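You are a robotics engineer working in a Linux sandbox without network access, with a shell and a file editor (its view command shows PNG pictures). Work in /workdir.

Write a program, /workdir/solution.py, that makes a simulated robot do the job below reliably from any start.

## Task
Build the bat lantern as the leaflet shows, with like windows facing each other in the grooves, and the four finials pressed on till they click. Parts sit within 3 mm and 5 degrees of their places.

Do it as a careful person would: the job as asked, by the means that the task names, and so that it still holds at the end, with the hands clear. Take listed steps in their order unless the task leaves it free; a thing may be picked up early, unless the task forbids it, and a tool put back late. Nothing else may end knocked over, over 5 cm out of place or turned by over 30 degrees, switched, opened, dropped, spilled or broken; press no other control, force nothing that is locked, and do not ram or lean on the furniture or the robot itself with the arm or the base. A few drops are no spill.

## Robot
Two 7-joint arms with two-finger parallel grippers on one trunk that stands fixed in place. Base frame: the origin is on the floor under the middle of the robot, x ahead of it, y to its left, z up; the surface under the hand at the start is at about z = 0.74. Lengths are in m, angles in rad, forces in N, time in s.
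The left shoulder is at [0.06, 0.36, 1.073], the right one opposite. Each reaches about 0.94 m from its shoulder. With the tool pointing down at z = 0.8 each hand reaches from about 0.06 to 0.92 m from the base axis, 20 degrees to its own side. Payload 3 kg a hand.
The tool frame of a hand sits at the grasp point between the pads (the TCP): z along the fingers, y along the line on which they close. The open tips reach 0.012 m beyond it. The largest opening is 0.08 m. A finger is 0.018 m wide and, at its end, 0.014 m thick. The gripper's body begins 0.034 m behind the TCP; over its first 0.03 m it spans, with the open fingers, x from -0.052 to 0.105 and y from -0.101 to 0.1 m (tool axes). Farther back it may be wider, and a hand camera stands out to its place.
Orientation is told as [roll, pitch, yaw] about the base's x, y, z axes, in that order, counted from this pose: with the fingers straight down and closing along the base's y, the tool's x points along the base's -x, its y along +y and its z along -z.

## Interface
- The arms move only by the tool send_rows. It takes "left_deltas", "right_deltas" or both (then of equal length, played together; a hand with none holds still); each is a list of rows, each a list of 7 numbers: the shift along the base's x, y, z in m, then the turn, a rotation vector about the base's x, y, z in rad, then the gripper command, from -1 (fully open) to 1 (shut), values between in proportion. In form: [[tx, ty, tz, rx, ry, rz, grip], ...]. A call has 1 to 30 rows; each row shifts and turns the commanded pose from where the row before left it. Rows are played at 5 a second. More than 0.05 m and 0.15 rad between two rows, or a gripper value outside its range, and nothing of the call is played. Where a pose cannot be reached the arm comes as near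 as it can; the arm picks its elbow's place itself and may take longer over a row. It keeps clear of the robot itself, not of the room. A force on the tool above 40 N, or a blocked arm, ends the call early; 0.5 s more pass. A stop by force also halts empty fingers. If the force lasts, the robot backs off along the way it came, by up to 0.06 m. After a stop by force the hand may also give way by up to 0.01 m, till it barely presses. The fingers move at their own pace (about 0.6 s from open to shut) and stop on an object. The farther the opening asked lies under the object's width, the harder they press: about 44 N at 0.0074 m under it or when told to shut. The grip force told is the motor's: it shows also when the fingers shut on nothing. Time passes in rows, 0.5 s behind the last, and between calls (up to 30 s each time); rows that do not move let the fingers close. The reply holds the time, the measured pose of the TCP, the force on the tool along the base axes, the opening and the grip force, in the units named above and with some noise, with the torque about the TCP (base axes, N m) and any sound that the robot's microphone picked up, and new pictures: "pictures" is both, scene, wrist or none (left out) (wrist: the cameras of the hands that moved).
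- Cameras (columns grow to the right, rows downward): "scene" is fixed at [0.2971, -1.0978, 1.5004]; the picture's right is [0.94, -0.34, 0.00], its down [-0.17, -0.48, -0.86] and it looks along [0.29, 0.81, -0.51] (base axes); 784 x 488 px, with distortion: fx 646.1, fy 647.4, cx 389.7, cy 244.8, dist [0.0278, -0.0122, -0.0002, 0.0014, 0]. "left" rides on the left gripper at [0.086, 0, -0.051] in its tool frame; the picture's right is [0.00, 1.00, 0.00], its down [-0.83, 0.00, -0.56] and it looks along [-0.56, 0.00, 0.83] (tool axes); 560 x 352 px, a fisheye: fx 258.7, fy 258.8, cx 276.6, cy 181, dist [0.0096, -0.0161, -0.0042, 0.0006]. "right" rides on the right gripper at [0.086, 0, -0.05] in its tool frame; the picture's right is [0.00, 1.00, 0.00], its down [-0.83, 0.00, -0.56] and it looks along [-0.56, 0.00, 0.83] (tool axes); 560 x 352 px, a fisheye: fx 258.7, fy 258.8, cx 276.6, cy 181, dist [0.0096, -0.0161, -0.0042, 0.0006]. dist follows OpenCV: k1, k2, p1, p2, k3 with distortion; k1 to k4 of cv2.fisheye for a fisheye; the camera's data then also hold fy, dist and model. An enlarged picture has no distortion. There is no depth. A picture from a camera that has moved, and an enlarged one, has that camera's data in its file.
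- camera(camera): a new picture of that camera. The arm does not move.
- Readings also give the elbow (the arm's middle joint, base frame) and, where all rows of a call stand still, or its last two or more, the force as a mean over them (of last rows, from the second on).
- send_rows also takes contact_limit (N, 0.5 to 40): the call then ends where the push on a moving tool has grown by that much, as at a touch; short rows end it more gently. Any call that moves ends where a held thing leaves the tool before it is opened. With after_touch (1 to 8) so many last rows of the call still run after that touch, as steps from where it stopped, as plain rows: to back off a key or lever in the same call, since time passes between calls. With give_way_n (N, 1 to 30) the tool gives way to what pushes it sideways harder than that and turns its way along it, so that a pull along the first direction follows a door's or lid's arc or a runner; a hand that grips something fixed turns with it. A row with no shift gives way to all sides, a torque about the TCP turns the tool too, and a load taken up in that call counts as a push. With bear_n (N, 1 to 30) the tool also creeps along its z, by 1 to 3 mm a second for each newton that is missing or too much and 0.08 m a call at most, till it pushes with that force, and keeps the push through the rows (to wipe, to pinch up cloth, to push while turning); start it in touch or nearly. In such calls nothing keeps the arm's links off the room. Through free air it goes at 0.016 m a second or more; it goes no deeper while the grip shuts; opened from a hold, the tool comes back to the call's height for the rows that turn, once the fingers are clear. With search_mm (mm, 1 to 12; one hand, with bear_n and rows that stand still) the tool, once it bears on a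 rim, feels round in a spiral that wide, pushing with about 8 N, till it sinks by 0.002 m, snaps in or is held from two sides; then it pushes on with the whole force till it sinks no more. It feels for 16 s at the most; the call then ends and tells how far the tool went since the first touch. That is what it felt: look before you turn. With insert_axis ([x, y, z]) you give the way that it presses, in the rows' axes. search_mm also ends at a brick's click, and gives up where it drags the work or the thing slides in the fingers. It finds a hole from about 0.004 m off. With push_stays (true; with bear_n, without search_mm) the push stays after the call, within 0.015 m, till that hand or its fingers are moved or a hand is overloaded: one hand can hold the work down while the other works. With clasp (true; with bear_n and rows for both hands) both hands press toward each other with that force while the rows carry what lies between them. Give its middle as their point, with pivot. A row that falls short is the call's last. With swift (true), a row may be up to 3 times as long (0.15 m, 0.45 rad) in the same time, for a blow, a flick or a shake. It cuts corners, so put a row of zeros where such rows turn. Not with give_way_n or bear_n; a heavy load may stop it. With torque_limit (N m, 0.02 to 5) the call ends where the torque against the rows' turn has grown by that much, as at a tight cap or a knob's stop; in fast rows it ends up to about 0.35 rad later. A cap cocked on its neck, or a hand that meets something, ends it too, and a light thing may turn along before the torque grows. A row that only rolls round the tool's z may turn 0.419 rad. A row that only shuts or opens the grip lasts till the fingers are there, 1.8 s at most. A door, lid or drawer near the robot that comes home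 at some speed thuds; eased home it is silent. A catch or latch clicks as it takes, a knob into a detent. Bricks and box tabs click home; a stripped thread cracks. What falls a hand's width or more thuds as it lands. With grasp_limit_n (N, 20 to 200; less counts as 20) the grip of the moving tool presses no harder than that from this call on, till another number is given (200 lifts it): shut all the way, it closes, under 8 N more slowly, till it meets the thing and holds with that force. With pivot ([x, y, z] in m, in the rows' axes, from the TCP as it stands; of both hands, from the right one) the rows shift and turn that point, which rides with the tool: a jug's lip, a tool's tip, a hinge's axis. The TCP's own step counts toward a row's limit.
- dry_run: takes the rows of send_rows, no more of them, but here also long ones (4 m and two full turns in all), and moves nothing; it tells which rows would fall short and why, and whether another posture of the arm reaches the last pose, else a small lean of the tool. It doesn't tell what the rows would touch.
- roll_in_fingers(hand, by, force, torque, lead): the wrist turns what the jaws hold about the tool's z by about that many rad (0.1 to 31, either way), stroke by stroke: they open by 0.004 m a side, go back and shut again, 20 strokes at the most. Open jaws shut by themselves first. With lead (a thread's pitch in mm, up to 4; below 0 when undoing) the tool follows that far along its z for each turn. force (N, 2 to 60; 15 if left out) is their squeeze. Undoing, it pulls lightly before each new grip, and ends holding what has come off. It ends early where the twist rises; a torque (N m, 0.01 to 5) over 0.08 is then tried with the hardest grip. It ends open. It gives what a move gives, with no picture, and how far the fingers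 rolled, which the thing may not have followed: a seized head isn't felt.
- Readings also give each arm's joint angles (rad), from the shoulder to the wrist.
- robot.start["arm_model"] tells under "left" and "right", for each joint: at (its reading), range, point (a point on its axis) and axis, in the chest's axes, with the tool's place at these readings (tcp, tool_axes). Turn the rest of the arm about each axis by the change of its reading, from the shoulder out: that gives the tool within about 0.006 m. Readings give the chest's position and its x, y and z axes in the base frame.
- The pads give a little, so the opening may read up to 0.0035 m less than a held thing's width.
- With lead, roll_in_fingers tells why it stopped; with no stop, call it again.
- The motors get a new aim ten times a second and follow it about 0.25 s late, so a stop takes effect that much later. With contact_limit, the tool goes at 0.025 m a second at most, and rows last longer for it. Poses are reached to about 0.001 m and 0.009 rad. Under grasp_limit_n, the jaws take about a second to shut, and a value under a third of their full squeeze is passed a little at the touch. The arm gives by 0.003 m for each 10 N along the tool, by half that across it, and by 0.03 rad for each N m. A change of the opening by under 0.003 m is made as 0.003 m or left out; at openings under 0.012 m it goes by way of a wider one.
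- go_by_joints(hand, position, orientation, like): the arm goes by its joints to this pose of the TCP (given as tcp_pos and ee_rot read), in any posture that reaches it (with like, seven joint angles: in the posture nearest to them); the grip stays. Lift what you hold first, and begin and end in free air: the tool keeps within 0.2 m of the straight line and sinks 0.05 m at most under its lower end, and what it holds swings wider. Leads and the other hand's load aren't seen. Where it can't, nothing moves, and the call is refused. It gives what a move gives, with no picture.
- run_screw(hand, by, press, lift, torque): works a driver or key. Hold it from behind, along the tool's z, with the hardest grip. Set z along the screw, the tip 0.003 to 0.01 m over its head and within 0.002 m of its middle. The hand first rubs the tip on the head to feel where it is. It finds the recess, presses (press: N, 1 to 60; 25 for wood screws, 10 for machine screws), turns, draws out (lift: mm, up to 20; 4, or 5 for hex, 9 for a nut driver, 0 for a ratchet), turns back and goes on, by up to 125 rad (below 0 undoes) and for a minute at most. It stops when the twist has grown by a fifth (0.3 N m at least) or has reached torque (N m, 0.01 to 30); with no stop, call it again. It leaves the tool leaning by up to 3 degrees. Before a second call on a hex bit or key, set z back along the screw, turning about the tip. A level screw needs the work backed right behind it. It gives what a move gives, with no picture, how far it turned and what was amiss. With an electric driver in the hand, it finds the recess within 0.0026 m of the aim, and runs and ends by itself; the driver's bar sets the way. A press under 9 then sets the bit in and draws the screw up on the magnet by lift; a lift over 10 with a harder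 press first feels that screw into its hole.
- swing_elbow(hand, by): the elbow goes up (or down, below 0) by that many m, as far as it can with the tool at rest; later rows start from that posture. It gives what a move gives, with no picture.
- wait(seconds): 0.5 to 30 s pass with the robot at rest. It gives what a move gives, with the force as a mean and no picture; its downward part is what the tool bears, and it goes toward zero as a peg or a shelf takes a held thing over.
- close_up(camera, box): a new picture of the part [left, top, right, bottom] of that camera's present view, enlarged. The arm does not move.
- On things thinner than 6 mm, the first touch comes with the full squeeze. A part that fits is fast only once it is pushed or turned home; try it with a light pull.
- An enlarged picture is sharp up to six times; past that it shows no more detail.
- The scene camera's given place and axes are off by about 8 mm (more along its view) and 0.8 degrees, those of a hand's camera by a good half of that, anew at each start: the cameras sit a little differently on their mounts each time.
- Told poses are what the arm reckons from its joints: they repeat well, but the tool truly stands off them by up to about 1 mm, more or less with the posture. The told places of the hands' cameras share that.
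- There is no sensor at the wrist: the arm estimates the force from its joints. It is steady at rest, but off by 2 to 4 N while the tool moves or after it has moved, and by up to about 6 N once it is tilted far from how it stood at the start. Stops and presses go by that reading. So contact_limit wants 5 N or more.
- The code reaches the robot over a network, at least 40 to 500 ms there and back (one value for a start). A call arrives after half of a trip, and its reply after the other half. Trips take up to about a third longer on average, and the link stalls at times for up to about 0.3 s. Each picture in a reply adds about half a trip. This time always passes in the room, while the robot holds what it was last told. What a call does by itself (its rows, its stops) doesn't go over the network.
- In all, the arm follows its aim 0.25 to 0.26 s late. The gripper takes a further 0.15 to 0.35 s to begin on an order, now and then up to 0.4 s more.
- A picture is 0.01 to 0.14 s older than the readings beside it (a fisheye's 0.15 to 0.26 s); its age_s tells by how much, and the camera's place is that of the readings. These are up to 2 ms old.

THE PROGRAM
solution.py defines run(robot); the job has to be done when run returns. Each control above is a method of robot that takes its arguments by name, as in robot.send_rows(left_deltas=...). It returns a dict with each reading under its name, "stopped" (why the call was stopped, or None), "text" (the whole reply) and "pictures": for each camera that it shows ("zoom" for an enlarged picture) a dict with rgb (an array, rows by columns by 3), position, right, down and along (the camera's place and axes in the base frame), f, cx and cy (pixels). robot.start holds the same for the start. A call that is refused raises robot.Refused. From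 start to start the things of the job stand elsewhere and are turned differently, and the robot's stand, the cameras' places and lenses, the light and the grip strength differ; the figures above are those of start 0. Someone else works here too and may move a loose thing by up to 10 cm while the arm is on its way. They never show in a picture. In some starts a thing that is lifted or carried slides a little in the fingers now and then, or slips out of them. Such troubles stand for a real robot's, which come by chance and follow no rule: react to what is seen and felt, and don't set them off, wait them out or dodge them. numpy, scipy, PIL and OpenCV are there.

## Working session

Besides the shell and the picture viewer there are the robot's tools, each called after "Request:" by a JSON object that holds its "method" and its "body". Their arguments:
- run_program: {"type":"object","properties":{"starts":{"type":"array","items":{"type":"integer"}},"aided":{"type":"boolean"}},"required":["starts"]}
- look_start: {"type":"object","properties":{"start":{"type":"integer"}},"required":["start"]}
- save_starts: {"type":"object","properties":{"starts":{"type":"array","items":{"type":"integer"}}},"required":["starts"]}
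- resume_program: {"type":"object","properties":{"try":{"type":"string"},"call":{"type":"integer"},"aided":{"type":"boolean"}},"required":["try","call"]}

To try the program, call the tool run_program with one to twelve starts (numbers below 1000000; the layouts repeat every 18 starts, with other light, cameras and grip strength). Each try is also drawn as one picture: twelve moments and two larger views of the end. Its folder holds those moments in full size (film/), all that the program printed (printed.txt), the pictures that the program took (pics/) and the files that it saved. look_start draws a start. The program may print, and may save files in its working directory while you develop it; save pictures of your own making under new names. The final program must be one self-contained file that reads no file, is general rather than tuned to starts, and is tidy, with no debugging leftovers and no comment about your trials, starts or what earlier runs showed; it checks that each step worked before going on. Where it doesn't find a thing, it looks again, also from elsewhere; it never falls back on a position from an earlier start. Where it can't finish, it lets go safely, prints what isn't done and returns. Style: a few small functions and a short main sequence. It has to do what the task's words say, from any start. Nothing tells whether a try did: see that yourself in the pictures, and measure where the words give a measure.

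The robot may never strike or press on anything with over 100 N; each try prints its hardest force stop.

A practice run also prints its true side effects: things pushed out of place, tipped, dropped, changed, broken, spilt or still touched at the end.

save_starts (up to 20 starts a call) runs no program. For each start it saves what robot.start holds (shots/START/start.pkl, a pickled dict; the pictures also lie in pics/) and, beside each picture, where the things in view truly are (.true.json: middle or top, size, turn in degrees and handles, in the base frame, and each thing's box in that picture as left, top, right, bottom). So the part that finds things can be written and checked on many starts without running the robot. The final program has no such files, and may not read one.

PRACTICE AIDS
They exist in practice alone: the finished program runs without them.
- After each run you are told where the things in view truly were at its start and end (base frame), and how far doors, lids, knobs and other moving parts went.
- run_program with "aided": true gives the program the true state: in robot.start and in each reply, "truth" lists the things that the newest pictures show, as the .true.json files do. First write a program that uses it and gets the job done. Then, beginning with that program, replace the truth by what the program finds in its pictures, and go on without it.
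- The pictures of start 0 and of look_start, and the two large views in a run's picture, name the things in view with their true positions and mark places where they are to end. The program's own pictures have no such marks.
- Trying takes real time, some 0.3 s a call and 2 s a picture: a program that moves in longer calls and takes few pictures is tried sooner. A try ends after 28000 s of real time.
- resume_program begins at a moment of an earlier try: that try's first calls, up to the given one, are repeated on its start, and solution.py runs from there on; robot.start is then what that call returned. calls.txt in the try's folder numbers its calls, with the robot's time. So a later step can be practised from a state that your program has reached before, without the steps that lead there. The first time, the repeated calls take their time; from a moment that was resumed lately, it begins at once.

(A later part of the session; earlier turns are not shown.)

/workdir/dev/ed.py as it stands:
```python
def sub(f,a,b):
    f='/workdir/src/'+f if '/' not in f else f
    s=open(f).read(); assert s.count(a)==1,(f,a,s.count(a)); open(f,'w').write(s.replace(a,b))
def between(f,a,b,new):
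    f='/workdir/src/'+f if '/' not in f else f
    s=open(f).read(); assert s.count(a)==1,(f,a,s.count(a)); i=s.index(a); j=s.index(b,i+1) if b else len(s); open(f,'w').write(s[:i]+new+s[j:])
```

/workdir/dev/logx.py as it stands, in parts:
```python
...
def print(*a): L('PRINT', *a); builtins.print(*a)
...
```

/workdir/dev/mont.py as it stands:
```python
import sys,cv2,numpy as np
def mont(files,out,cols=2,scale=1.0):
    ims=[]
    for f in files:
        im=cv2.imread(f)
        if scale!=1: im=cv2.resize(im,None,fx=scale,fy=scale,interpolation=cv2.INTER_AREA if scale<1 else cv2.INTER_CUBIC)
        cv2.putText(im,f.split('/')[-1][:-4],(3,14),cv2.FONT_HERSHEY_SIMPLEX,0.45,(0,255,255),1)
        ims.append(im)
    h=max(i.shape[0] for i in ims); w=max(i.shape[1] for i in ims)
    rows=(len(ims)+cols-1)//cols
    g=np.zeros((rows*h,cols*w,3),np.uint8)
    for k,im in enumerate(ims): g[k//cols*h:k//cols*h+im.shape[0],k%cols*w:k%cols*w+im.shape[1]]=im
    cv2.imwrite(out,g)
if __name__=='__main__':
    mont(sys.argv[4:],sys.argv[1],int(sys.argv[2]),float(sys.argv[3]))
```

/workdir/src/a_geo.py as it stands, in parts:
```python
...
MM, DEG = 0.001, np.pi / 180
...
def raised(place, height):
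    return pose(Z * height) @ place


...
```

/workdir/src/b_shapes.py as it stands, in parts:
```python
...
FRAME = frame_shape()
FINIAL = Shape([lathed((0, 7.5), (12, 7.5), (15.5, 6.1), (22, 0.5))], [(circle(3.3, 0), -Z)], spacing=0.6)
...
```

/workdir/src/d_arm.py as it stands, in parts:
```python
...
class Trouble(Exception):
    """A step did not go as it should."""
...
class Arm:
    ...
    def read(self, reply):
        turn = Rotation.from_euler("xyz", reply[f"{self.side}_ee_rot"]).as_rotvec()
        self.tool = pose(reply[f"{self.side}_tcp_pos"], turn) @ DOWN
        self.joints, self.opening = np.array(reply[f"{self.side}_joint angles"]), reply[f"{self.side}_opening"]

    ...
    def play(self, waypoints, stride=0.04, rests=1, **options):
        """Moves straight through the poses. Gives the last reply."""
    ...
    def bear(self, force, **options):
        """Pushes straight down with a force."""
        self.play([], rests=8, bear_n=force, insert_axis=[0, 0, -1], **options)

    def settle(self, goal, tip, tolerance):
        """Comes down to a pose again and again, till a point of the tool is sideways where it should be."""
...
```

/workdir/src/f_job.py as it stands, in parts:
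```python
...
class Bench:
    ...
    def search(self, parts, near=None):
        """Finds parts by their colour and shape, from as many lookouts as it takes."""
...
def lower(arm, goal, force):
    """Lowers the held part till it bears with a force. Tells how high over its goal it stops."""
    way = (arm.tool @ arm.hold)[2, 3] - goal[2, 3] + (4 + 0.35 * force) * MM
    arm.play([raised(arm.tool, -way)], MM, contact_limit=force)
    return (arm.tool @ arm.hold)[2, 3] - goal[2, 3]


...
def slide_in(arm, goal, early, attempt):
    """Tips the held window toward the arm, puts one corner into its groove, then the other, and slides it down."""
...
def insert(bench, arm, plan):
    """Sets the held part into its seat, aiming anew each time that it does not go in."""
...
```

```bash
cd /workdir && python3 - <<'E'
import glob,re
for f in sorted(glob.glob('runs/*/log.txt')):
    L=[l for l in open(f) if 'SHORT' not in l]
    kind=None; har=False
    for i,l in enumerate(L):
        m=re.search(r'-> plan_for (\w+( \w+)?) w\d+',l)
        if m: kind=m.group(1); har=False
        if 'HARNESS miss' in l: har=True
        if '-> aim' in l: har=False
        if 'search_mm' in l and not har:
            j=next((k for k in range(i,min(len(L),i+12)) if '-> push_in' in L[k]),None)
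            snap=j and any('snap' in x for x in L[i:j])
            print(f.split('/')[1],kind,L[j].split('push_in')[1].strip()[:50] if j else None,'SNAP' if snap else '')
E
```

```text
012_start1 None True off [-1.09, 2.19, 0.26] [0.56, 0.29, -0.32] 
012_start7 None True off [2.6, 0.67, -1.88] [0.13, 0.09, -0.55] 
013_start1 None False off [7.67, -0.96, 15.64] [-0.1, -0.29, -0.77 
013_start1 None False off [7.67, -0.96, 15.64] [-0.1, -0.29, -0.77 
013_start1 None False off [7.67, -0.96, 15.64] [-0.1, -0.29, -0.77 
013_start5 None True off [-0.44, -0.29, 1.17] [0.0, 0.15, 0.17] 
013_start5 None True off [2.78, 1.31, 0.5] [0.07, 0.32, 0.07] 
013_start5 None True off [-0.18, -0.37, 0.86] [0.33, 0.46, -0.1] 
013_start7 None True off [0.93, 3.47, 0.69] [0.23, -0.23, -0.23] 
014_start0 None True off [2.18, -0.99, 0.8] [0.23, -0.16, 0.05] 
014_start0 None True off [3.02, 0.93, 0.52] [-0.62, 0.12, -0.37] 
014_start4 None True off [0.62, 0.74, 1.1] [0.0, -0.12, -0.04] 
014_start5 None True off [1.95, -0.36, -0.1] [0.16, -0.44, 0.07] 
014_start7 None False off [0.32, -2.53, 4.67] [0.2, -0.22, -0.19] 
014_start7 None False off [0.69, -2.66, 6.25] [0.16, -0.17, -0.1] 
014_start7 None False off [1.46, -1.3, 6.28] [0.19, -0.64, 0.14] 
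014_start7 None False off [0.77, -2.34, 6.93] [0.52, -0.18, -0.25] 
014_start7 None False off [3.17, -1.36, 7.23] [0.38, -0.38, -0.31] 
014_start7 None False off [2.75, -0.62, 7.1] [0.43, -0.44, -0.21] 
015_start10 post True off [0.44, 0.0, 1.18] [-0.2, 0.25, 0.17] 
015_start12 post True off [2.03, -0.51, -0.87] [-0.18, 0.67, -0.34] 
015_start12 post True off [1.06, 0.77, 1.27] [-0.29, -0.02, -0.19] 
015_start12 post True off [-0.19, -0.19, 1.14] [0.43, 0.09, 0.14] 
015_start8 post True off [3.14, 3.99, -1.24] [-0.11, 0.06, -0.11] 
015_start8 post False off [0.5, -2.99, 7.44] [0.04, -0.35, -0.08] 
015_start8 post False off [0.17, -3.48, 7.07] [0.32, -0.44, 0.18] 
016_start21 post False off [0.7, -2.59, 7.16] [0.45, -0.36, -0.27] 
016_start24 post True off [1.11, -1.98, 0.19] [-0.1, -0.15, -0.33] 
016_start26 post True off [2.05, -2.06, -1.01] [0.68, -0.72, -0.28] 
016_start27 post True off [0.52, 0.48, 0.98] [0.35, 0.53, -0.18] 
016_start27 finial True off [3.11, -0.37, -1.61] [0.45, -0.75, -0.21] SNAP
016_start28 post True off [2.57, -0.11, -0.49] [0.68, -0.7, 0.55] 
016_start29 post True off [1.91, -1.05, -1.21] [-0.01, -0.5, 0.06] 
016_start30 post True off [3.75, -0.79, 0.1] [0.15, -0.08, -0.1] 
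016_start31 candle True off [3.66, 0.81, 1.38] [0.13, 0.3, -0.3] 
016_start31 post True off [0.45, 1.02, 2.07] [-0.51, 0.74, 0.17] 
016_start31 post True off [2.02, 1.26, -0.33] [-0.18, 0.29, -0.44] 
016_start32 post True off [2.54, -1.85, -1.56] [-0.12, -0.55, -0.14 
016_start33 post True off [1.34, -2.15, 0.62] [0.0, -0.46, 0.22] 
016_start33 post True off [0.06, 0.53, 0.43] [0.21, 0.08, 0.48] 
016_start34 post True off [0.3, 0.44, 0.54] [-0.26, -0.4, -0.35] 
016_start34 post False off [1.05, 2.36, 8.39] [-0.06, 0.4, -0.02] 
016_start34 post True off [-0.7, -0.36, 0.83] [-0.47, 0.55, -0.2] 
016_start34 post True off [0.81, 0.14, 1.07] [-0.05, -0.07, -0.26] 
016_start34 post True off [0.33, -0.44, 0.83] [0.02, 0.27, -0.03] 
016_start35 post True off [2.03, -1.4, 0.38] [0.45, -0.05, 0.33] 
018_start36 post True off [3.54, 1.55, -0.05] [0.25, 0.17, -0.03] 
018_start37 post True off [0.64, -0.42, 0.5] [0.06, 0.38, -0.34] 
018_start38 post True off [4.1, -1.51, -1.55] [-0.37, -0.17, 0.05] 
018_start39 post True off [-1.4, -0.83, 0.68] [0.2, -0.19, -0.1] 
018_start40 post True off [1.26, -0.25, 0.82] [-0.04, 0.09, 0.21] 
018_start41 post True off [0.99, -0.56, 1.12] [-0.26, 0.16, -0.16] 
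018_start41 post True off [2.46, 1.23, -1.03] [0.1, 0.13, 0.61] 
018_start45 post False off [0.99, 3.51, 8.63] [-0.32, -0.41, 0.11] 
018_start45 post True off [0.42, 0.03, 0.67] [-0.19, -0.13, 0.24] 
018_start47 post True off [1.82, -1.22, 0.59] [0.41, -0.08, -0.1] 
019_start38 post True off [3.46, -0.04, -1.24] [-0.14, 0.03, 0.26] 
019_start38 post True off [0.47, -0.25, 0.87] [-0.26, -0.54, 0.43] 
019_start41 post True off [0.6, -0.22, 1.2] [0.23, 0.1, 0.3] 
019_start41 post True off [-0.24, -0.42, 0.82] [0.07, 0.05, -0.03] 
019_start44 post True off [0.98, -2.77, -0.95] [0.02, -0.43, 0.1] 
019_start44 post True off [2.23, 1.24, -0.73] [-0.14, 0.25, 0.1] 
019_start44 post True off [1.06, -2.59, -1.14] [-0.06, -0.54, 0.0] 
019_start52 post True off [0.02, 0.03, 0.25] [-0.14, -0.13, -0.03] 
019_start53 candle True off [1.52, -4.33, 1.12] [0.16, 0.28, 0.1] 
019_start53 post True off [1.36, -1.36, 0.44] [0.63, -0.27, 0.01] 
019_start53 post True off [2.47, 0.41, -0.93] [0.03, 0.14, -0.22] 
019_start54 post True off [0.9, -0.7, 0.45] [-0.08, -0.01, -0.01] 
019_start55 post True off [0.63, -0.32, 0.79] [0.18, -0.07, 0.0] 
019_start55 post False off [2.4, 2.84, 8.52] [-0.17, 0.26, -0.35] 
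020_start56 post True off [-0.15, -3.27, -0.51] [0.49, 0.05, -0.05] 
020_start56 post True off [1.49, -1.1, 0.22] [-0.07, -0.24, -0.13] 
020_start57 candle True off [0.72, 1.43, 1.51] [-0.43, 0.93, 0.05] 
020_start57 post True off [2.08, -1.03, 1.14] [0.2, -0.42, 0.29] 
020_start57 post True off [1.41, -2.4, 0.81] [0.53, -0.52, -0.01] 
020_start59 post True off [2.43, -1.35, -0.13] [0.29, -0.57, -0.22] 
020_start59 post True off [1.57, -0.28, 0.75] [-0.02, 0.4, 0.25] 
020_start60 post True off [-0.03, -0.72, 0.7] [0.12, 0.64, -0.07] 
020_start61 post True off [2.72, -1.08, 0.09] [-0.3, 0.04, -0.12] 
020_start61 post True off [1.61, -2.04, -0.68] [0.37, -0.22, 0.38] 
020_start62 post True off [-0.31, 0.16, 0.9] [0.19, 0.16, -0.19] 
020_start62 post True off [-0.21, 2.44, 0.81] [0.71, 0.76, 0.21] 
020_start63 post True off [-0.51, -3.01, 0.5] [-0.39, 0.26, 0.13] 
020_start65 post True off [1.97, -1.1, 0.52] [0.09, -0.41, 0.13] 
020_start65 post True off [0.03, 0.1, 1.53] [0.12, -0.22, -0.19] 
020_start65 post True off [2.73, -0.03, 0.65] [-0.66, 0.31, -0.07] 
020_start67 post True off [1.19, -1.71, -0.27] [0.11, -0.58, -0.24] 
020_start67 post True off [3.76, -0.79, -0.5] [0.33, 0.01, 0.1] 
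021_start69 post True off [1.32, -1.68, -0.31] [-0.11, -0.46, -0.25 
021_start70 post True off [-0.48, 2.35, 1.01] [-0.4, 0.33, -0.08] 
021_start73 post False off [1.01, -3.48, 8.3] [-0.12, -0.42, -0.26] 
021_start74 post False off [-0.63, 3.57, 8.28] [0.05, -0.13, 0.45] 
021_start75 post True off [0.07, 0.09, 1.24] [0.67, 0.28, 0.33] 
021_start75 roof False off [1.94, 1.01, 6.84] [-0.25, -0.13, 0.21] 
021_start76 finial True off [1.98, -3.69, -1.51] [-0.48, -0.77, -0.25 SNAP
021_start79 candle True off [-1.76, -0.25, 1.16] [-0.41, 0.08, -0.6] 
021_start79 post True off [1.43, -2.04, -0.3] [0.06, -0.22, -0.06] 
021_start79 post True off [2.83, -0.17, -0.44] [0.08, -0.14, 0.01] 
025_start81 post True off [0.45, -2.39, 1.02] [0.37, 1.25, 0.01] 
025_start81 post True off [-0.02, -0.34, 1.2] [-0.13, 0.61, -0.29] 
025_start82 post True off [2.72, -0.88, 0.41] [-0.83, 0.12, -0.47] 
025_start83 post True off [1.15, -0.26, 0.61] [-0.04, 0.38, 0.01] 
025_start83 post True off [0.27, 0.33, 1.05] [-0.18, 0.35, -0.13] 
025_start84 post True off [1.24, -2.05, -1.16] [0.23, -0.48, 0.29] 
025_start84 post True off [1.05, -0.16, 0.33] [-0.22, -0.03, 0.01] 
025_start85 post True off [1.23, -0.02, 0.58] [0.82, -0.26, 0.26] 
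025_start85 post True off [2.84, -0.64, 0.07] [0.92, -0.49, 0.04] 
025_start85 post True off [0.73, 0.23, 0.81] [0.29, 0.26, 0.05] 
025_start86 post True off [3.89, -0.34, -1.05] [0.01, -0.44, -0.25] 
025_start89 post True off [0.12, 0.18, 1.69] [0.15, 0.46, -0.21] 
025_start89 post True off [2.35, 0.41, 0.37] [-0.19, 0.03, 0.06] 
025_start90 post True off [-0.38, -0.24, 0.92] [0.12, 0.48, -0.19] 
025_start90 post False off [-0.19, 1.65, 5.56] [-0.45, -0.26, 0.42] 
028_start100 post True off [0.31, -0.34, 0.47] [-0.28, 0.33, 0.09] 
028_start100 post True off [-1.35, 0.19, -0.48] [-0.55, 0.09, 0.1] 
028_start100 post True off [2.26, 2.72, -0.08] [-0.27, -0.29, 0.19] 
028_start101 post True off [3.94, -0.3, -0.91] [-0.5, -0.31, -0.05] 
028_start101 post True off [2.99, 0.11, -1.13] [-0.53, -0.39, 0.37] 
028_start101 post True off [3.96, -0.37, -1.1] [-0.49, -0.05, -0.48] 
028_start102 post True off [2.78, 0.33, 0.45] [0.36, 0.2, 0.19] 
028_start102 post True off [0.24, -0.54, 0.5] [0.11, 0.09, -0.14] 
028_start111 post True off [1.48, -1.78, -0.4] [0.2, -0.29, 0.07] 
028_start94 candle True off [-0.35, 2.02, 0.41] [-0.71, 1.15, 0.01] 
028_start95 post True off [2.78, 0.63, -2.1] [-0.1, 0.19, 0.16] 
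028_start95 post True off [-0.01, -0.18, 0.35] [-0.11, 0.07, -0.19] 
028_start96 post True off [0.64, 0.47, 0.57] [0.31, 0.43, 0.19] 
028_start97 post True off [0.45, -1.73, 0.19] [0.16, -0.26, 0.02] 
028_start97 post True off [2.96, 1.69, 0.75] [0.09, 0.25, -0.18] 
028_start98 post True off [0.7, 0.5, 0.99] [0.39, 0.32, -0.07] 
028_start98 post True off [1.6, -1.51, 0.31] [0.81, -0.58, 0.08] 
028_start98 finial False off [0.18, -2.41, 8.49] [0.26, -0.35, -0.21] 
034_start101 finial True off [1.87, -0.22, -0.66] [0.11, -0.44, 0.11] SNAP
035_start103 candle True off [0.2, 5.01, 0.41] [-0.02, 0.08, 0.01] 
035_start103 post True off [1.11, 0.99, 0.87] [0.14, 0.1, 0.54] 
035_start104 post True off [-0.22, -0.35, 0.89] [0.17, 0.74, 0.1] 
035_start105 post True off [1.93, -1.56, 0.48] [-0.05, -0.52, 0.25] 
035_start105 post True off [0.54, -0.3, 0.68] [0.14, 0.46, 0.06] 
035_start106 post True off [0.91, 3.32, 0.83] [-0.51, 0.21, -0.06] 
035_start106 post True off [2.59, -1.76, -0.5] [0.58, -0.49, 0.3] 
035_start107 post True off [0.07, -0.51, 0.73] [-0.2, 0.47, 0.09] 
035_start107 post True off [0.34, 0.3, 0.43] [0.15, 0.28, -0.12] 
035_start109 post True off [2.83, -0.77, 0.49] [0.45, -0.24, -0.08] 
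035_start109 post True off [0.43, 0.06, 0.28] [0.4, 0.32, -0.11] 
035_start110 post True off [0.47, 0.17, 0.87] [-0.18, 0.32, -0.14] 
035_start114 post True off [0.71, -0.09, 0.25] [0.01, 0.12, -0.36] 
035_start115 post True off [2.16, -0.49, -0.42] [0.44, -0.31, -0.21] 
038_start27 post True off [0.53, 0.23, 1.55] [-0.38, 0.31, 0.17] 
038_start27 post True off [1.25, -2.22, 0.89] [0.55, -0.46, -0.3] 
038_start28 post True off [1.39, -0.41, 0.48] [-0.36, -0.08, -0.48] 
038_start28 finial True off [2.82, -0.16, -1.88] [0.48, -0.71, -0.28] SNAP
038_start29 post True off [-0.36, 0.07, 0.31] [0.46, 0.41, -0.02] 
038_start31 post True off [0.28, 0.46, 1.64] [-0.11, 0.18, -0.16] 
038_start31 post False off [-0.06, -2.6, 9.8] [-0.23, 0.06, 0.2] 
038_start31 post True off [-1.57, -0.88, -0.39] [-0.84, -0.36, 0.69 
038_start32 post True off [1.02, -0.48, 0.22] [0.38, 0.1, 0.1] 
038_start32 post True off [2.5, -1.03, -2.86] [-0.25, 0.11, 0.13] 
038_start33 post True off [0.56, -0.39, 0.44] [-0.06, 0.31, -0.02] 
038_start35 post True off [1.19, -1.53, 0.58] [0.3, -0.44, 0.02] 
038_start38 post True off [1.29, -1.85, -0.77] [0.6, -0.44, -0.26] 
038_start38 post True off [0.21, -0.46, 0.64] [0.25, -0.16, -0.16] 
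```

```bash
cd /workdir && cat src/b_shapes.py; ls runs/036_start118; cat runs/036_start118/printed.txt | head -20
```

```text
# ---------------------------------------------------------------- the kit

CORNERS = [(40, -40), (40, 40), (-40, -40), (-40, 40)]
SOCKETS = [(-10, 165), (65, 165), (-10, 235), (65, 235)]
STANDS = [(40, -150), (110, -150), (40, -260), (110, -260)]
DOWN, LYING = spin(Y, 180), spin(Y, 90)


def window_shape(half_figure):
    figure = half_figure + [(-x, z) for x, z in half_figure[::-1] if x]
    pane = [(x * 18.1 + 8 * np.cos(a), 45 + z * 28.4 + 8 * np.sin(a))
            for quarter, (x, z) in enumerate(((1, 1), (-1, 1), (-1, -1), (1, -1)))
            for a in (quarter * 90 + np.arange(0, 91, 30)) * DEG]
    return Shape([block(34.5, 1.5, 0, 90)], [(np.array([(x, depth * side, z) for x, z in line + line[:1]]), Y * side)
                                             for line, depth in ((pane, 0.45), (figure, 0.75)) for side in (1, -1)])


def post_shape():
    groove = np.array([(9, y, z) for y, z in ((-2.1, 100.5), (-2.1, 9.5), (2.1, 9.5), (2.1, 100.5))])
    marks = [(moved(turn, outline), moved(turn, normal)) for turn in (spin(Z, a) for a in range(0, 360, 90))
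             for outline, normal in ((groove, X), (rectangle(2, 2.1, 100.5, 7)[:4], Z))]
    return Shape([block(5, 5, 0, 9.5), block(9, 9, 9.5, 100.5), lathed((100.5, 3), (114.5, 3), (116, 1.5))], marks)


def frame_shape():
    """The top frame is seen as one slab with marks, and it is in the way as four bars."""
    outlines = [rectangle(29, 29, 3)] + [circle(3.4, 3, *xy) for xy in CORNERS]
    frame = Shape([block(52, 52, -3, 3)], [(line * (1, 1, side), Z * side) for side in (1, -1) for line in outlines])
    frame.bodies = Shape([moved(spin(Z, a), block(11.5, 52, -3, 3, 40.5)) for a in range(0, 360, 90)]).bodies
    return frame


BASE = Shape([block(56, 56, 0, 16)], [(circle(15.6, 16), Z)] + [(rectangle(5.3, 5.3, 16, *xy), Z) for xy in CORNERS])
CANDLE = Shape([lathed((0, 15), (38.5, 15), (40, 13.5)), lathed((39, 2), (43.5, 3.9), (46, 4.3), (52, 3.1), (59, 0.2))])
POST = post_shape()
BAT = window_shape([(0, 38.1), (2.6, 42.8), (6.3, 39.9), (9.1, 44.4), (13.6, 41.7), (16.7, 47.1), (22.8, 46.3),
                    (19.4, 53), (12.1, 55.5), (7.9, 51.2), (3.6, 50.3), (2.8, 55.7), (1.6, 53)])
STAR = window_shape([(0, 65.1), (4.7, 52.6), (17.9, 51.9), (7.8, 43.7), (11.1, 30.6), (0, 37.9)])
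WINDOWS = (BAT, STAR)
FRAME = frame_shape()
FINIAL = Shape([lathed((0, 7.5), (12, 7.5), (15.5, 6.1), (22, 0.5))], [(circle(3.3, 0), -Z)], spacing=0.6)
ROOF = Shape([block(28.1, 28.1, 0, 6), np.r_[block(33, 33, 6, 7.2), rectangle(6.7, 6.7, 35.4)],
              lathed((35.4, 6.5), (49, 6.5), (51, 4.8))])
BOARD = Shape([block(11.2, 11.2, 0, 9, *xy) for xy in SOCKETS] + [block(8, 40.8, 0, 12, *xy) for xy in STANDS]
              + [block(59, 4, 0, 9, -60, y) for y in (-128, -172)], [(rectangle(260, 360, 0, 120), Z)], spacing=3)
LEAFLET = np.r_[rectangle(100, 212, 0, 278), rectangle(5, 212, 262, 333)]
BACKDROP = Shape([LEAFLET, block(10, 600, 0, 600, 395)], spacing=8)

Grip = namedtuple("Grip", "site width cost clearance")
Kind = namedtuple("Kind", "name shape tint turns depth rests grips")


def grips(site, width, most_lean, cost=0, clearance=1.2):
    """Ways to hold a part by a site, with the fingers closing along the site's y and their tips clear of the floor."""
    return [Grip(site @ spin(Y, lean) @ DOWN, width * MM, cost, clearance * MM)
            for lean in range(-most_lean, most_lean + 1, 15)]


def askew_site(shape, degrees):
    """The site between the two spots where the pads meet a lying shape that is turned against them."""
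    turn = spin(X, degrees) @ LYING
    reach = shape.corners @ turn[:3, 1]
    spots = [shape.corners[abs(reach - end) < 0.6 * MM].mean(0) for end in (reach.min(), reach.max())]
    return pose(np.mean(spots, axis=0)) @ turn


def post_grips():
    """Across the post, with the fingers along it or at right angles to it."""
    for z, cost in ((89, 0), (75, 4), (60, 4), (42, 6), (25, 6)):
        yield from grips(at(0, 0, z), 18, 120, cost)
        yield from grips(at(7, 0, z) @ LYING, 18, 30, cost + 10, clearance=11)


def window_grips():
    """By the faces at the top, by the side edges, or by the faces anywhere round the rim."""
    yield from grips(at(0, 0, 79), 3, 15)
    for z, cost in ((80, 2), (62, 5), (40, 8), (15, 8)):
        yield from grips(at(0, 0, z, 90), 69, 135, cost, clearance=0)
    for x, z, side in ((0, 83, 0), (26, 81, 45), (28, 60, 90), (28, 30, 90), (26, 9, 135), (0, 7, 180)):
        yield from grips(at(x, 0, z) @ spin(Y, side), 3, 45, 10)


def finial_grips():
    """Across the finial, or askew between its tip and its foot."""
    yield from grips(at(0, 0, 10.5), 15, 105)
    for askew, cost in ((15, 5), (30, 12), (45, 12), (60, 3), (75, 3), (90, 3)):
        for turn in {askew, 180 - askew, 180 + askew, 360 - askew}:
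            yield from grips(askew_site(FINIAL, turn), 23, 30, cost)


UPRIGHT_OR_LYING = [np.eye(4), LYING]
WINDOW_RESTS = [np.eye(4), spin(X, 90)]
KINDS = {kind.name: kind for kind in (
    Kind("base", BASE, (0.44, 0.38, 0.9), 4, 0, [np.eye(4)], []),
    Kind("candle", CANDLE, (0.17, 0.14, 0.9), 36, 6 * MM, UPRIGHT_OR_LYING, grips(at(0, 0, 30), 30, 90)),
    Kind("post", POST, (0.84, 0.88, -1.9), 4, 9.5 * MM, UPRIGHT_OR_LYING, [*post_grips()]),
    Kind("bat window", BAT, (1.37, 2.1, -0.8), 2, 91 * MM, WINDOW_RESTS, [*window_grips()]),
    Kind("star window", STAR, (1.03, -1.7, -2), 2, 91 * MM, WINDOW_RESTS, [*window_grips()]),
    Kind("top frame", FRAME, (0.44, 0.38, 0.9), 4, 15.5 * MM, [np.eye(4)],
         grips(at(0, 40.5, 0), 23, 30) + grips(at(0, 40.5, 0, 180), 23, 30)),
    Kind("finial", FINIAL, (0.49, 1.15, 0), 12, 9.5 * MM, UPRIGHT_OR_LYING, [*finial_grips()]),
    Kind("roof", ROOF, (-0.98, 0.73, -1), 4, 6 * MM, [np.eye(4)],
         grips(at(0, 0, 46.5), 13, 30) + grips(at(0, 0, 6.6), 66, 150, 10, clearance=0)))}


class Part:
    """One piece: its seat on the base, the points of other parts that bear it, and where it is now."""

    def __init__(self, name, seat, supports=(), holder=None):
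        self.kind, self.shape = KINDS[name], KINDS[name].shape
        self.seat, self.supports, self.holder = seat, supports, holder
        self.place, self.last_seen, self.seated, self.snapped = None, None, False, False
        self.tries, self.presses, self.grasps = 0, 0, []

    def lose(self):
        self.place, self.last_seen, self.seated = None, self.place, False

    def corners(self):
        return moved(self.place, self.shape.corners)

    def middle(self):
        return moved(self.last_seen if self.place is None else self.place, self.shape.middle)


def lantern_parts():
    """All parts in the leaflet's order."""
    base = Part("base", np.eye(4))
    on_base = [(base, (*xy, 16)) for xy in CORNERS]
    posts = [Part("post", at(*xy, 6.5), on_base, at(*socket, 0)) for xy, socket in zip(CORNERS, SOCKETS)]
    windows, names = [], ["bat window"] * 2 + ["star window"] * 2
    for name, (x, y), stand in zip(names, [(40, 0), (-40, 0), (0, 40), (0, -40)], STANDS):
        grooves = [(post, ((4 * u + x) / 5, (4 * v + y) / 5, 107))
                   for post, (u, v) in zip(posts, CORNERS) if u == x or v == y]
        windows.append(Part(name, at(x, y, 16, 90 if x else 0), grooves, at(*stand, 0, 90)))
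    on_pins = [(post, (*xy, 122)) for post, xy in zip(posts, CORNERS)]
    frame = Part("top frame", at(0, 0, 110), on_pins, at(-60, -150, 12))
    on_frame = [(frame, (*xy, 113)) for xy in CORNERS]
    return [base, Part("candle", at(0, 0, 10), on_base), *posts, *windows, frame,
            *[Part("finial", at(*xy, 113), on_frame) for xy in CORNERS], Part("roof", at(0, 0, 107), on_frame)]
calls.txt
film
film.png
pics
printed.txt
solution.py
Not done: finial
```

```bash
cd /workdir && cp -r src dev/old/src_038 && python3 - <<'E'
exec(open('dev/ed.py').read())
between('f_job.py','def push_in(arm, goal):','def slide_in(','''def push_home(arm, went_on):
    """Presses the held finial till it clicks. One that had to be felt in and stays silent stands beside its pin."""
    arm.bear(24)
    if not arm.snapped:
        arm.bear(30)
    if not arm.snapped and not went_on:
        arm.play([raised(arm.tool, 0.05)], 5 * MM)
        raise Trouble("the finial has missed its pin")


def push_in(arm, goal):
    """Lowers the held part straight into its seat, feeling for the way in if it lands on the rim."""
    shape, rim = arm.part.shape, arm.part.kind.depth - 2.5 * MM
    if not arm.settle(raised(goal @ inv(arm.hold), rim + 5 * MM), arm.hold[:3, 3], 0.4 * MM):
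        return False
    left = first = lower(arm, goal, 7)
    if left > rim and shape is not FRAME:
        arm.bear(10, search_mm=3)
        left = lower(arm, goal, 7)
    if left > rim:
        return False
    if shape is FINIAL:
        push_home(arm, first <= rim)
    return shape is FINIAL or left < 2 * MM or lower(arm, goal, 12) < 2.5 * MM


''')
E
grep -v SHORT runs/038_start32/log.txt | grep -n "=====\|PRINT" | sed -n 8,22p | cut -c1-160
```

```text
148: 347.4 advance =========== bat window #6 try 1 call 170
168: 406.3 advance =========== bat window #7 try 1 call 195
188: 454.4 advance =========== star window #8 try 1 call 217
209: 509.8 advance =========== star window #9 try 1 call 241
228: 565.5 PRINT the star window did not stay where it was put
229: 574.5 advance =========== star window #9 try 2 call 263
271: 860.8 advance =========== star window #9 try 3 call 328
294: 907.0 PRINT the star window did not stay where it was put
295: 912.8 advance =========== star window #9 try 4 call 348
308: 940.3 advance =========== star window #9 try 5 call 363
319: 969.4 PRINT the star window is not between the fingers
320: 976.1 advance =========== star window #9 try 6 call 375
331: 996.3 advance =========== star window #9 try 7 call 388
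353:1042.5 advance =========== star window #9 try 8 call 408
369:1084.9 PRINT a post has left its socket
```

```bash
cd /workdir && grep -v SHORT runs/038_start32/log.txt | sed -n 188,229p | cut -c1-230; ls runs/038_start32 | head -5; grep -n "" runs/038_start32/calls.txt | sed -n 245,266p | cut -c1-200
```

```text
 454.4 advance =========== star window #8 try 1 call 217
 454.4   -> plan_for star window w3 right 89/0>0/0 seat cost 2.2 goal [646.0, 32.0, 763.0]
 463.4    nof#112 LANTERN sh 0.93 (0.93/3201) moved [-1.5, -0.29, 0.31] [0.01, -0.01, -0.03] at [644.5, -7.9, 746.9] rpy[0.0, 0.1, 0.4] TRUTH d[-0.5, 0.1, 0.9] yaw -90.0 tilt 0
 463.4    nof#113 STAR sh 0.83 (0.85/319 0.82/598) moved [2.24, 0.77, 0.35] [-0.25, 0.02, 0.36] at [685.4, -267.3, 746.3] rpy[0.1, 0.2, 90.3] TRUTH d[1.4, 0.8, 0.3] yaw -90.0 tilt 0
 469.1       play r {'contact_limit': 10} err [-2.07, -0.0, -0.46] [-0.18, -0.11, -0.22] z 836.3 F [0.6, 0.5, 2.0] w 0.0127 
 473.3       play r {'contact_limit': 7} err [0.23, -0.0, -0.06] [-0.18, -0.11, -0.22] z 828.7 F [0.3, 0.4, 1.3] w 0.0127 
 477.6   -> pick w 0.0027
 483.0    nof#114 LANTERN sh 0.85 (0.85/2829) moved [-1.34, -0.49, 0.04] [0.01, 0.01, -0.02] at [644.7, -8.1, 746.2] rpy[0.0, 0.0, 0.4] TRUTH d[-0.3, -0.1, 0.2] yaw -90.0 tilt 0
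 483.0    nof#115 LANTERN sh 0.92 (0.93/2953) moved [-0.07, 0.23, 0.68] [0.0, 0.01, 0.03] at [644.6, -7.9, 746.8] rpy[0.0, 0.0, 0.4] TRUTH d[-0.4, 0.1, 0.8] yaw -90.0 tilt 0
 483.0    nof#116 STAR sh 0.77 (0.87/376 0.72/645) moved [-0.69, -0.27, -0.28] [0.03, 0.1, -0.21] at [645.2, 33.7, 878.1] rpy[0.4, 0.2, 0.1] TRUTH d[-0.7, 0.4, 0.1] yaw 180.0 tilt 0
 483.0    nof#117 POST sh 0.94 (0.96/291 0.93/724) moved [-0.5, 0.54, 0.37] [0.02, 0.05, -0.99] at [684.0, 32.5, 753.1] rpy[-0.0, 0.1, 0.0] TRUTH d[-0.9, 0.5, 0.1] yaw -180.0 tilt 0
 483.0    nof#118 POST sh 0.93 (0.91/476 0.94/725) moved [-0.24, 0.27, 0.18] [0.2, 0.16, 0.13] at [604.2, 31.7, 753.1] rpy[0.0, 0.2, 0.9] TRUTH d[-0.7, 0.6, 0.1] yaw -89.0 tilt 0
 483.0   -> aim goal [644.4, 32.2, 762.5] rpy[0.0, 0.0, 0.8] hold [0.7, -0.3, 82.7] rpy[-180.0, -0.1, -179.8]
 499.0       play r {'contact_limit': 7} err [-0.4, 0.32, -0.38] [-0.25, -0.08, 0.24] z 923.9 F [-1.4, -0.4, 0.0] w 0.0027 
 503.8       play r {'contact_limit': 10} err [-0.5, 0.22, -0.58] [-0.25, -0.08, 0.24] z 849.7 F [0.7, -1.8, 1.2] w 0.0027 
 506.4       play r {'contact_limit': 8} err [0.8, 0.12, 2.22] [0.2, 0.1, -0.16] z 844.5 F [-1.6, -0.8, 4.9] w 0.0027 
 506.4   -> slide_in True off [0.66, 0.42, -0.78] [0.2, 0.1, -0.16]
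 509.8    nof#119 LANTERN sh 0.84 (0.84/2687) moved [0.13, 0.24, 0.5] [0.02, 0.04, 0.02] at [644.8, -7.9, 746.6] rpy[0.0, 0.0, 0.4] TRUTH d[-0.2, 0.1, 0.6] yaw -90.0 tilt 0
 509.8    nof#120 LANTERN sh 0.92 (0.92/2744) moved [0.06, -0.51, -0.15] [-0.0, -0.01, 0.06] at [644.9, -8.4, 746.5] rpy[0.0, 0.0, 0.5] TRUTH d[-0.1, -0.4, 0.5] yaw -90.0 tilt 0
 509.8    nof#121 STAR sh 0.85 (0.92/97 0.83/370) moved [1.23, -0.75, -0.47] [-0.73, -0.28, 0.27] at [645.6, 31.4, 762.1] rpy[-0.7, -0.3, 1.0] TRUTH d[-0.6, -0.0, 0.1] yaw -179.0 tilt 0
 509.8   -> advance SEATED
 509.8 advance =========== star window #9 try 1 call 241
 509.8   -> plan_for star window w3 right 89/0>0/0 seat cost 2.2 goal [645.0, -48.0, 763.0]
 521.9    nof#122 LANTERN sh 0.89 (0.90/3052) moved [-0.12, -0.26, -0.02] [0.0, -0.01, 0.04] at [644.7, -8.1, 746.6] rpy[0.0, 0.0, 0.4] TRUTH d[-0.3, -0.1, 0.6] yaw -90.0 tilt 0
 521.9    nof#123 STAR sh 0.78 (0.77/252 0.79/593) moved [2.93, -3.06, -0.69] [-0.94, -0.32, 0.15] at [756.1, -271.3, 745.2] rpy[-0.3, 0.9, 90.1] TRUTH d[1.9, -2.6, -0.8] yaw -90.0 tilt 0
 530.7       play r {'contact_limit': 7} err [0.22, -0.48, -0.36] [-0.01, -0.17, 0.11] z 828.8 F [-0.3, -1.4, 1.5] w 0.0127 
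 535.2   -> pick w 0.0024
 540.4    nof#124 LANTERN sh 0.71 (0.71/2801) moved [-0.34, -0.2, -0.0] [-0.01, -0.02, -0.11] at [644.5, -8.1, 746.1] rpy[-0.0, -0.0, 0.3] TRUTH d[-0.5, -0.1, 0.1] yaw -90.0 tilt 0
 540.4    nof#125 LANTERN sh 0.76 (0.76/3053) moved [0.29, 0.23, 0.76] [0.0, -0.0, 0.22] at [644.8, -7.8, 746.9] rpy[-0.0, -0.0, 0.5] TRUTH d[-0.2, 0.2, 0.9] yaw -90.0 tilt 0
 540.4    nof#126 STAR sh 0.83 (0.85/335 0.83/665) moved [11.44, -1.07, -15.06] [-0.38, -5.45, -0.23] at [658.0, -49.0, 865.6] rpy[-0.2, -6.2, 0.3] TRUTH d[-0.9, 0.1, 0.3] yaw -180.0 tilt 6
 540.4    nof#127 POST sh 0.91 (0.94/326 0.89/341) moved [-0.55, 0.5, 0.98] [0.38, 4.15, -0.14] at [684.2, -47.8, 753.9] rpy[0.1, 4.1, 0.3] TRUTH d[-1.7, 0.1, 0.7] yaw -90.0 tilt 4
 540.4    nof#128 POST sh 0.89 (0.83/477 0.94/569) moved [0.11, -0.05, 0.27] [-0.03, 0.03, -0.39] at [604.7, -48.5, 753.0] rpy[-0.1, 0.0, -0.0] TRUTH d[-1.3, -0.4, 0.0] yaw -90.0 tilt 0
 540.4   -> aim goal [648.1, -48.1, 763.1] rpy[0.0, 0.0, 0.3] hold [-11.7, -1.2, 97.3] rpy[179.6, 5.4, -179.8]
 554.8       play r {'contact_limit': 7} err [0.25, -0.71, -2.69] [-0.16, 0.45, -0.09] z 937.4 F [-1.1, -0.7, 2.1] w 0.0022 
 559.4       play r {'contact_limit': 10} err [0.75, -0.71, -0.79] [0.24, -0.4, -0.01] z 865.3 F [0.4, -1.0, 4.2] w 0.0022 
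 562.0       play r {'contact_limit': 8} err [-0.55, 0.99, 0.71] [-0.16, 0.05, -0.09] z 858.8 F [-1.4, -0.3, 3.6] w 0.0022 
 562.0   -> slide_in True off [-0.64, 0.71, -2.29] [-0.16, 0.05, -0.09]
 565.5    nof#129 LANTERN sh 0.64 (0.64/2788) moved [0.38, 0.26, 0.31] [0.02, -0.02, 0.34] at [644.8, -7.8, 746.4] rpy[0.0, -0.0, 0.6] TRUTH d[-1.2, 0.2, 0.4] yaw -89.0 tilt 0
 565.5    nof#130 LANTERN sh 0.71 (0.71/2963) moved [0.1, -0.08, 0.56] [0.0, -0.0, 0.01] at [644.9, -7.9, 747.0] rpy[0.0, -0.0, 0.6] TRUTH d[-1.1, 0.1, 1.0] yaw -89.0 tilt 0
 565.5    nof#131 STAR sh 0.53 (0.94/132 0.29/229) moved [-0.07, 1.3, 0.07] [0.33, 1.02, 0.36] at [648.0, -46.9, 763.2] rpy[0.3, 1.0, 0.6] TRUTH d[-21.2, -0.1, 5.2] yaw -1.0 tilt 99
 565.5 PRINT the star window did not stay where it was put
 574.5 advance =========== star window #9 try 2 call 263
calls.txt
f001.jpg
f002.jpg
f003.jpg
f004.jpg
245:245 522.8 s close_up
246:246 528.0 s send_rows
247:247 530.7 s send_rows
248:248 532.2 s send_rows
249:249 533.2 s send_rows
250:250 535.2 s send_rows
251:251 540.4 s send_rows
252:252 540.7 s close_up
253:253 543.4 s close_up
254:254 548.7 s send_rows
255:255 554.8 s send_rows
256:256 559.4 s send_rows
257:257 562.0 s send_rows
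258:258 563.5 s send_rows
259:259 565.5 s send_rows
260:260 565.8 s close_up
261:261 568.1 s close_up
262:262 572.3 s send_rows
263:263 574.5 s send_rows
264:264 575.9 s send_rows
265:265 577.5 s send_rows
266:266 577.8 s camera
```

```bash
cd /workdir && python3 dev/mont.py /tmp/m.png 2 0.7 runs/038_start32/f123.jpg runs/038_start32/f126.jpg runs/038_start32/f127.jpg runs/038_start32/f131.jpg
```

```text
(no output)
```

View /tmp/m.png

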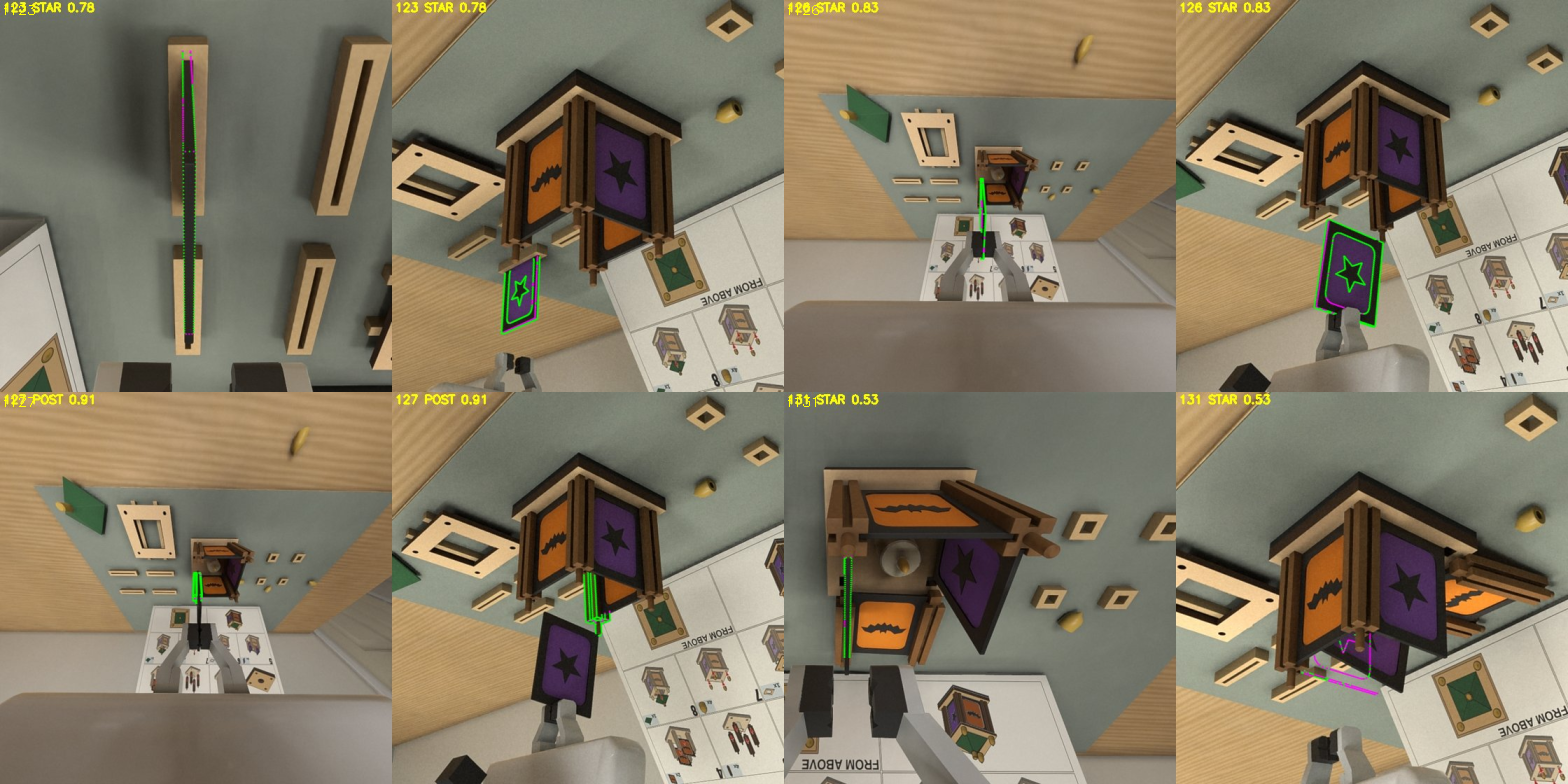

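```bash
cd /workdir && python3 - <<'E'
import glob,re,numpy as np
n=0
for f in sorted(glob.glob('runs/*/log.txt')):
    if int(f.split('/')[1][:3])<16: continue
    L=[l for l in open(f) if 'SHORT' not in l]
    for i,l in enumerate(L):
        if '-> aim' in l:
            n+=1
            k=i-1
            blk=[]
            while k>0 and L[k][:6]==l[:6] and ('nof#' in L[k] or 'fit#' in L[k]): blk.insert(0,L[k]); k-=1
            blk=[b for b in blk if 'LANTERN' not in b]
            if not blk: continue
            m=re.search(r'#\d+ (\w+) sh ([\d.]+).*moved \[(.*?)\] \[(.*?)\].*?(TRUTH.*)?$',blk[0])
            d=np.array(eval(m.group(3))); r=np.array(eval(m.group(4)))
            if np.linalg.norm(d)>4.5 or np.linalg.norm(r[:2])>5:
                nxt=next((x for x in L[i:] if '_in ' in x or 'PRINT' in x),'')
                print(f.split('/')[1],l[:7],m.group(1),m.group(2),d.round(0),r.round(0),(m.group(5) or '')[:30],'|',nxt[9:32].strip())
print(n)
E
```

```text
016_start21  180.7  POST 0.80 [-0. -0. -8.] [-0. -0.  0.] TRUTH d[-1.6, -0.5, 8.6] yaw - | -> push_in False off [0
016_start21  210.0  POST 0.89 [-1.  2. -7.] [ 1.  1. -0.] TRUTH d[-0.8, -0.2, 0.6] yaw - | -> push_in True off [-0
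016_start21  284.2  POST 0.80 [  0.  -0. -10.] [-0. -1.  0.] TRUTH d[-0.6, -1.1, 5.5] yaw - | -> push_in False off [0
016_start21  297.7  POST 0.90 [-1.  0. -4.] [ 0.  1. -0.] TRUTH d[-0.4, -0.7, 0.7] yaw - | -> push_in True off [0.
016_start27  222.7  POST 0.90 [-1.  1. -8.] [ 1. -0. -0.] TRUTH d[-0.9, -0.5, 1.0] yaw - | -> push_in True off [0.
016_start27  384.2  STAR 0.81 [ -2.   0. -10.] [ 0. -0. -0.] TRUTH d[-2.3, 0.4, 1.2] yaw 17 | -> slide_in True off [0
016_start28  497.4  STAR 0.85 [ 5. -0.  1.] [ 0. -0. -0.] TRUTH d[-0.6, 0.0, 0.9] yaw -1 | -> slide_in True off [0
016_start32  518.4  POST 0.84 [-0.  2.  6.] [ 3.  0. -0.] TRUTH d[-0.8, -0.6, 5.7] yaw 0 | -> push_in False off [0
016_start32  665.1  POST 0.85 [-0.  2.  6.] [2. 0. 0.] TRUTH d[-0.6, 0.2, 5.3] yaw -9 | -> push_in False off [0
018_start45  239.0  POST 0.89 [-1. -7.  2.] [-5.  0.  0.] TRUTH d[1.1, -0.7, 0.7] yaw -7 | -> push_in True off [0.
018_start45  997.3  BAT 0.93 [-7.  1. -4.] [1. 5. 0.] TRUTH d[-0.0, 0.7, 0.6] yaw 82 | -> slide_in True off [0
019_start41 1117.8  STAR 0.84 [ 2. -0. -8.] [-0.  0. -0.] TRUTH d[-0.7, 0.0, 0.3] yaw -1 | -> slide_in True off [0
019_start54  587.9  STAR 0.84 [ 5. -0. -0.] [ 0. -1.  0.] TRUTH d[-0.1, -0.6, -0.1] yaw  | -> slide_in True off [0
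021_start70  449.7  BAT 0.83 [ 0.  5. -1.] [0. 0. 0.]  | -> slide_in True off [0
021_start72  429.6  BAT 0.88 [ 0.  2. -8.] [ 0. -0.  0.]  | -> slide_in False off [
021_start73  309.6  POST 0.79 [-1.  0. -8.] [ 0. -0.  0.]  | -> push_in False off [1
021_start73  339.2  POST 0.92 [-1.  3. -7.] [ 2.  1. -0.]  | -> push_in True off [-0
021_start73  551.1  STAR 0.86 [ 5. -0. -0.] [ 0. -1. -0.]  | -> slide_in True off [-
021_start75  288.9  BAT 0.84 [ -1.  -1. -10.] [-0.  0.  0.]  | -> slide_in True off [0
021_start75  326.6  BAT 0.91 [ -0.  -0. -11.] [ 0. -0.  0.]  | -> slide_in True off [0
025_start80  290.6  BAT 0.82 [-0.  5. -1.] [1. 0. 0.]  | -> slide_in True off [-
025_start84  408.1  BAT 0.81 [ 0.  5. -0.] [ 0. -0. -0.]  | -> slide_in True off [0
025_start90  310.7  POST 0.81 [ 0. -0. -9.] [-0. -0. -0.]  | -> push_in False off [-
025_start90  341.7  POST 0.91 [ 0. -1. -5.] [-1.  0. -0.]  | -> push_in True off [-0
025_start93  600.3  STAR 0.80 [0. 6. 2.] [ 4. -0. -1.]  | -> slide_in True off [0
028_start101  202.6  CANDLE 0.84 [-1. -0. -6.] [-0.  0. -0.]  | -> push_in True off [0.
028_start99  544.2  BAT 0.85 [ 1.  5. -0.] [ 1. -0.  0.]  | -> slide_in True off [0
035_start103  105.6  CANDLE 0.86 [-3. -2.  2.] [-2.  2. -0.]  | -> push_in True off [0.
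035_start104  443.8  BAT 0.85 [ 0.  5. -1.] [ 1. -0.  0.]  | -> slide_in True off [0
035_start112  381.0  STAR 0.85 [ -2.  -1. -13.] [-0. -0. -1.]  | -> slide_in True off [-
038_start26  491.3  STAR 0.79 [ -3.  -1. -10.] [-0.  0. -0.] TRUTH d[-0.0, 0.3, -0.9] yaw - | -> slide_in True off [-
038_start28  953.0  FINIAL 0.86 [ 1. -1.  1.] [-11.  -7.   0.] TRUTH d[-0.3, 0.9, -0.1] yaw 7 | -> push_in True off [2.
038_start31  270.4  POST 0.90 [-0.  1. -9.] [1. 0. 0.] TRUTH d[-0.2, -0.4, 0.0] yaw - | -> push_in True off [0.
038_start31  567.2  STAR 0.83 [-0. -0. -5.] [-0.  0. -0.] TRUTH d[-0.7, 0.3, -0.1] yaw - | -> slide_in True off [-
038_start32  540.4  STAR 0.83 [ 11.  -1. -15.] [-0. -5. -0.] TRUTH d[-0.9, 0.1, 0.3] yaw -1 | -> slide_in True off [-
038_start35  946.3  FINIAL 0.89 [-0. -0. -1.] [ 3. -5. -0.] TRUTH d[0.6, -0.0, 0.2] yaw -8 | -> push_in True off [2.
1531
```

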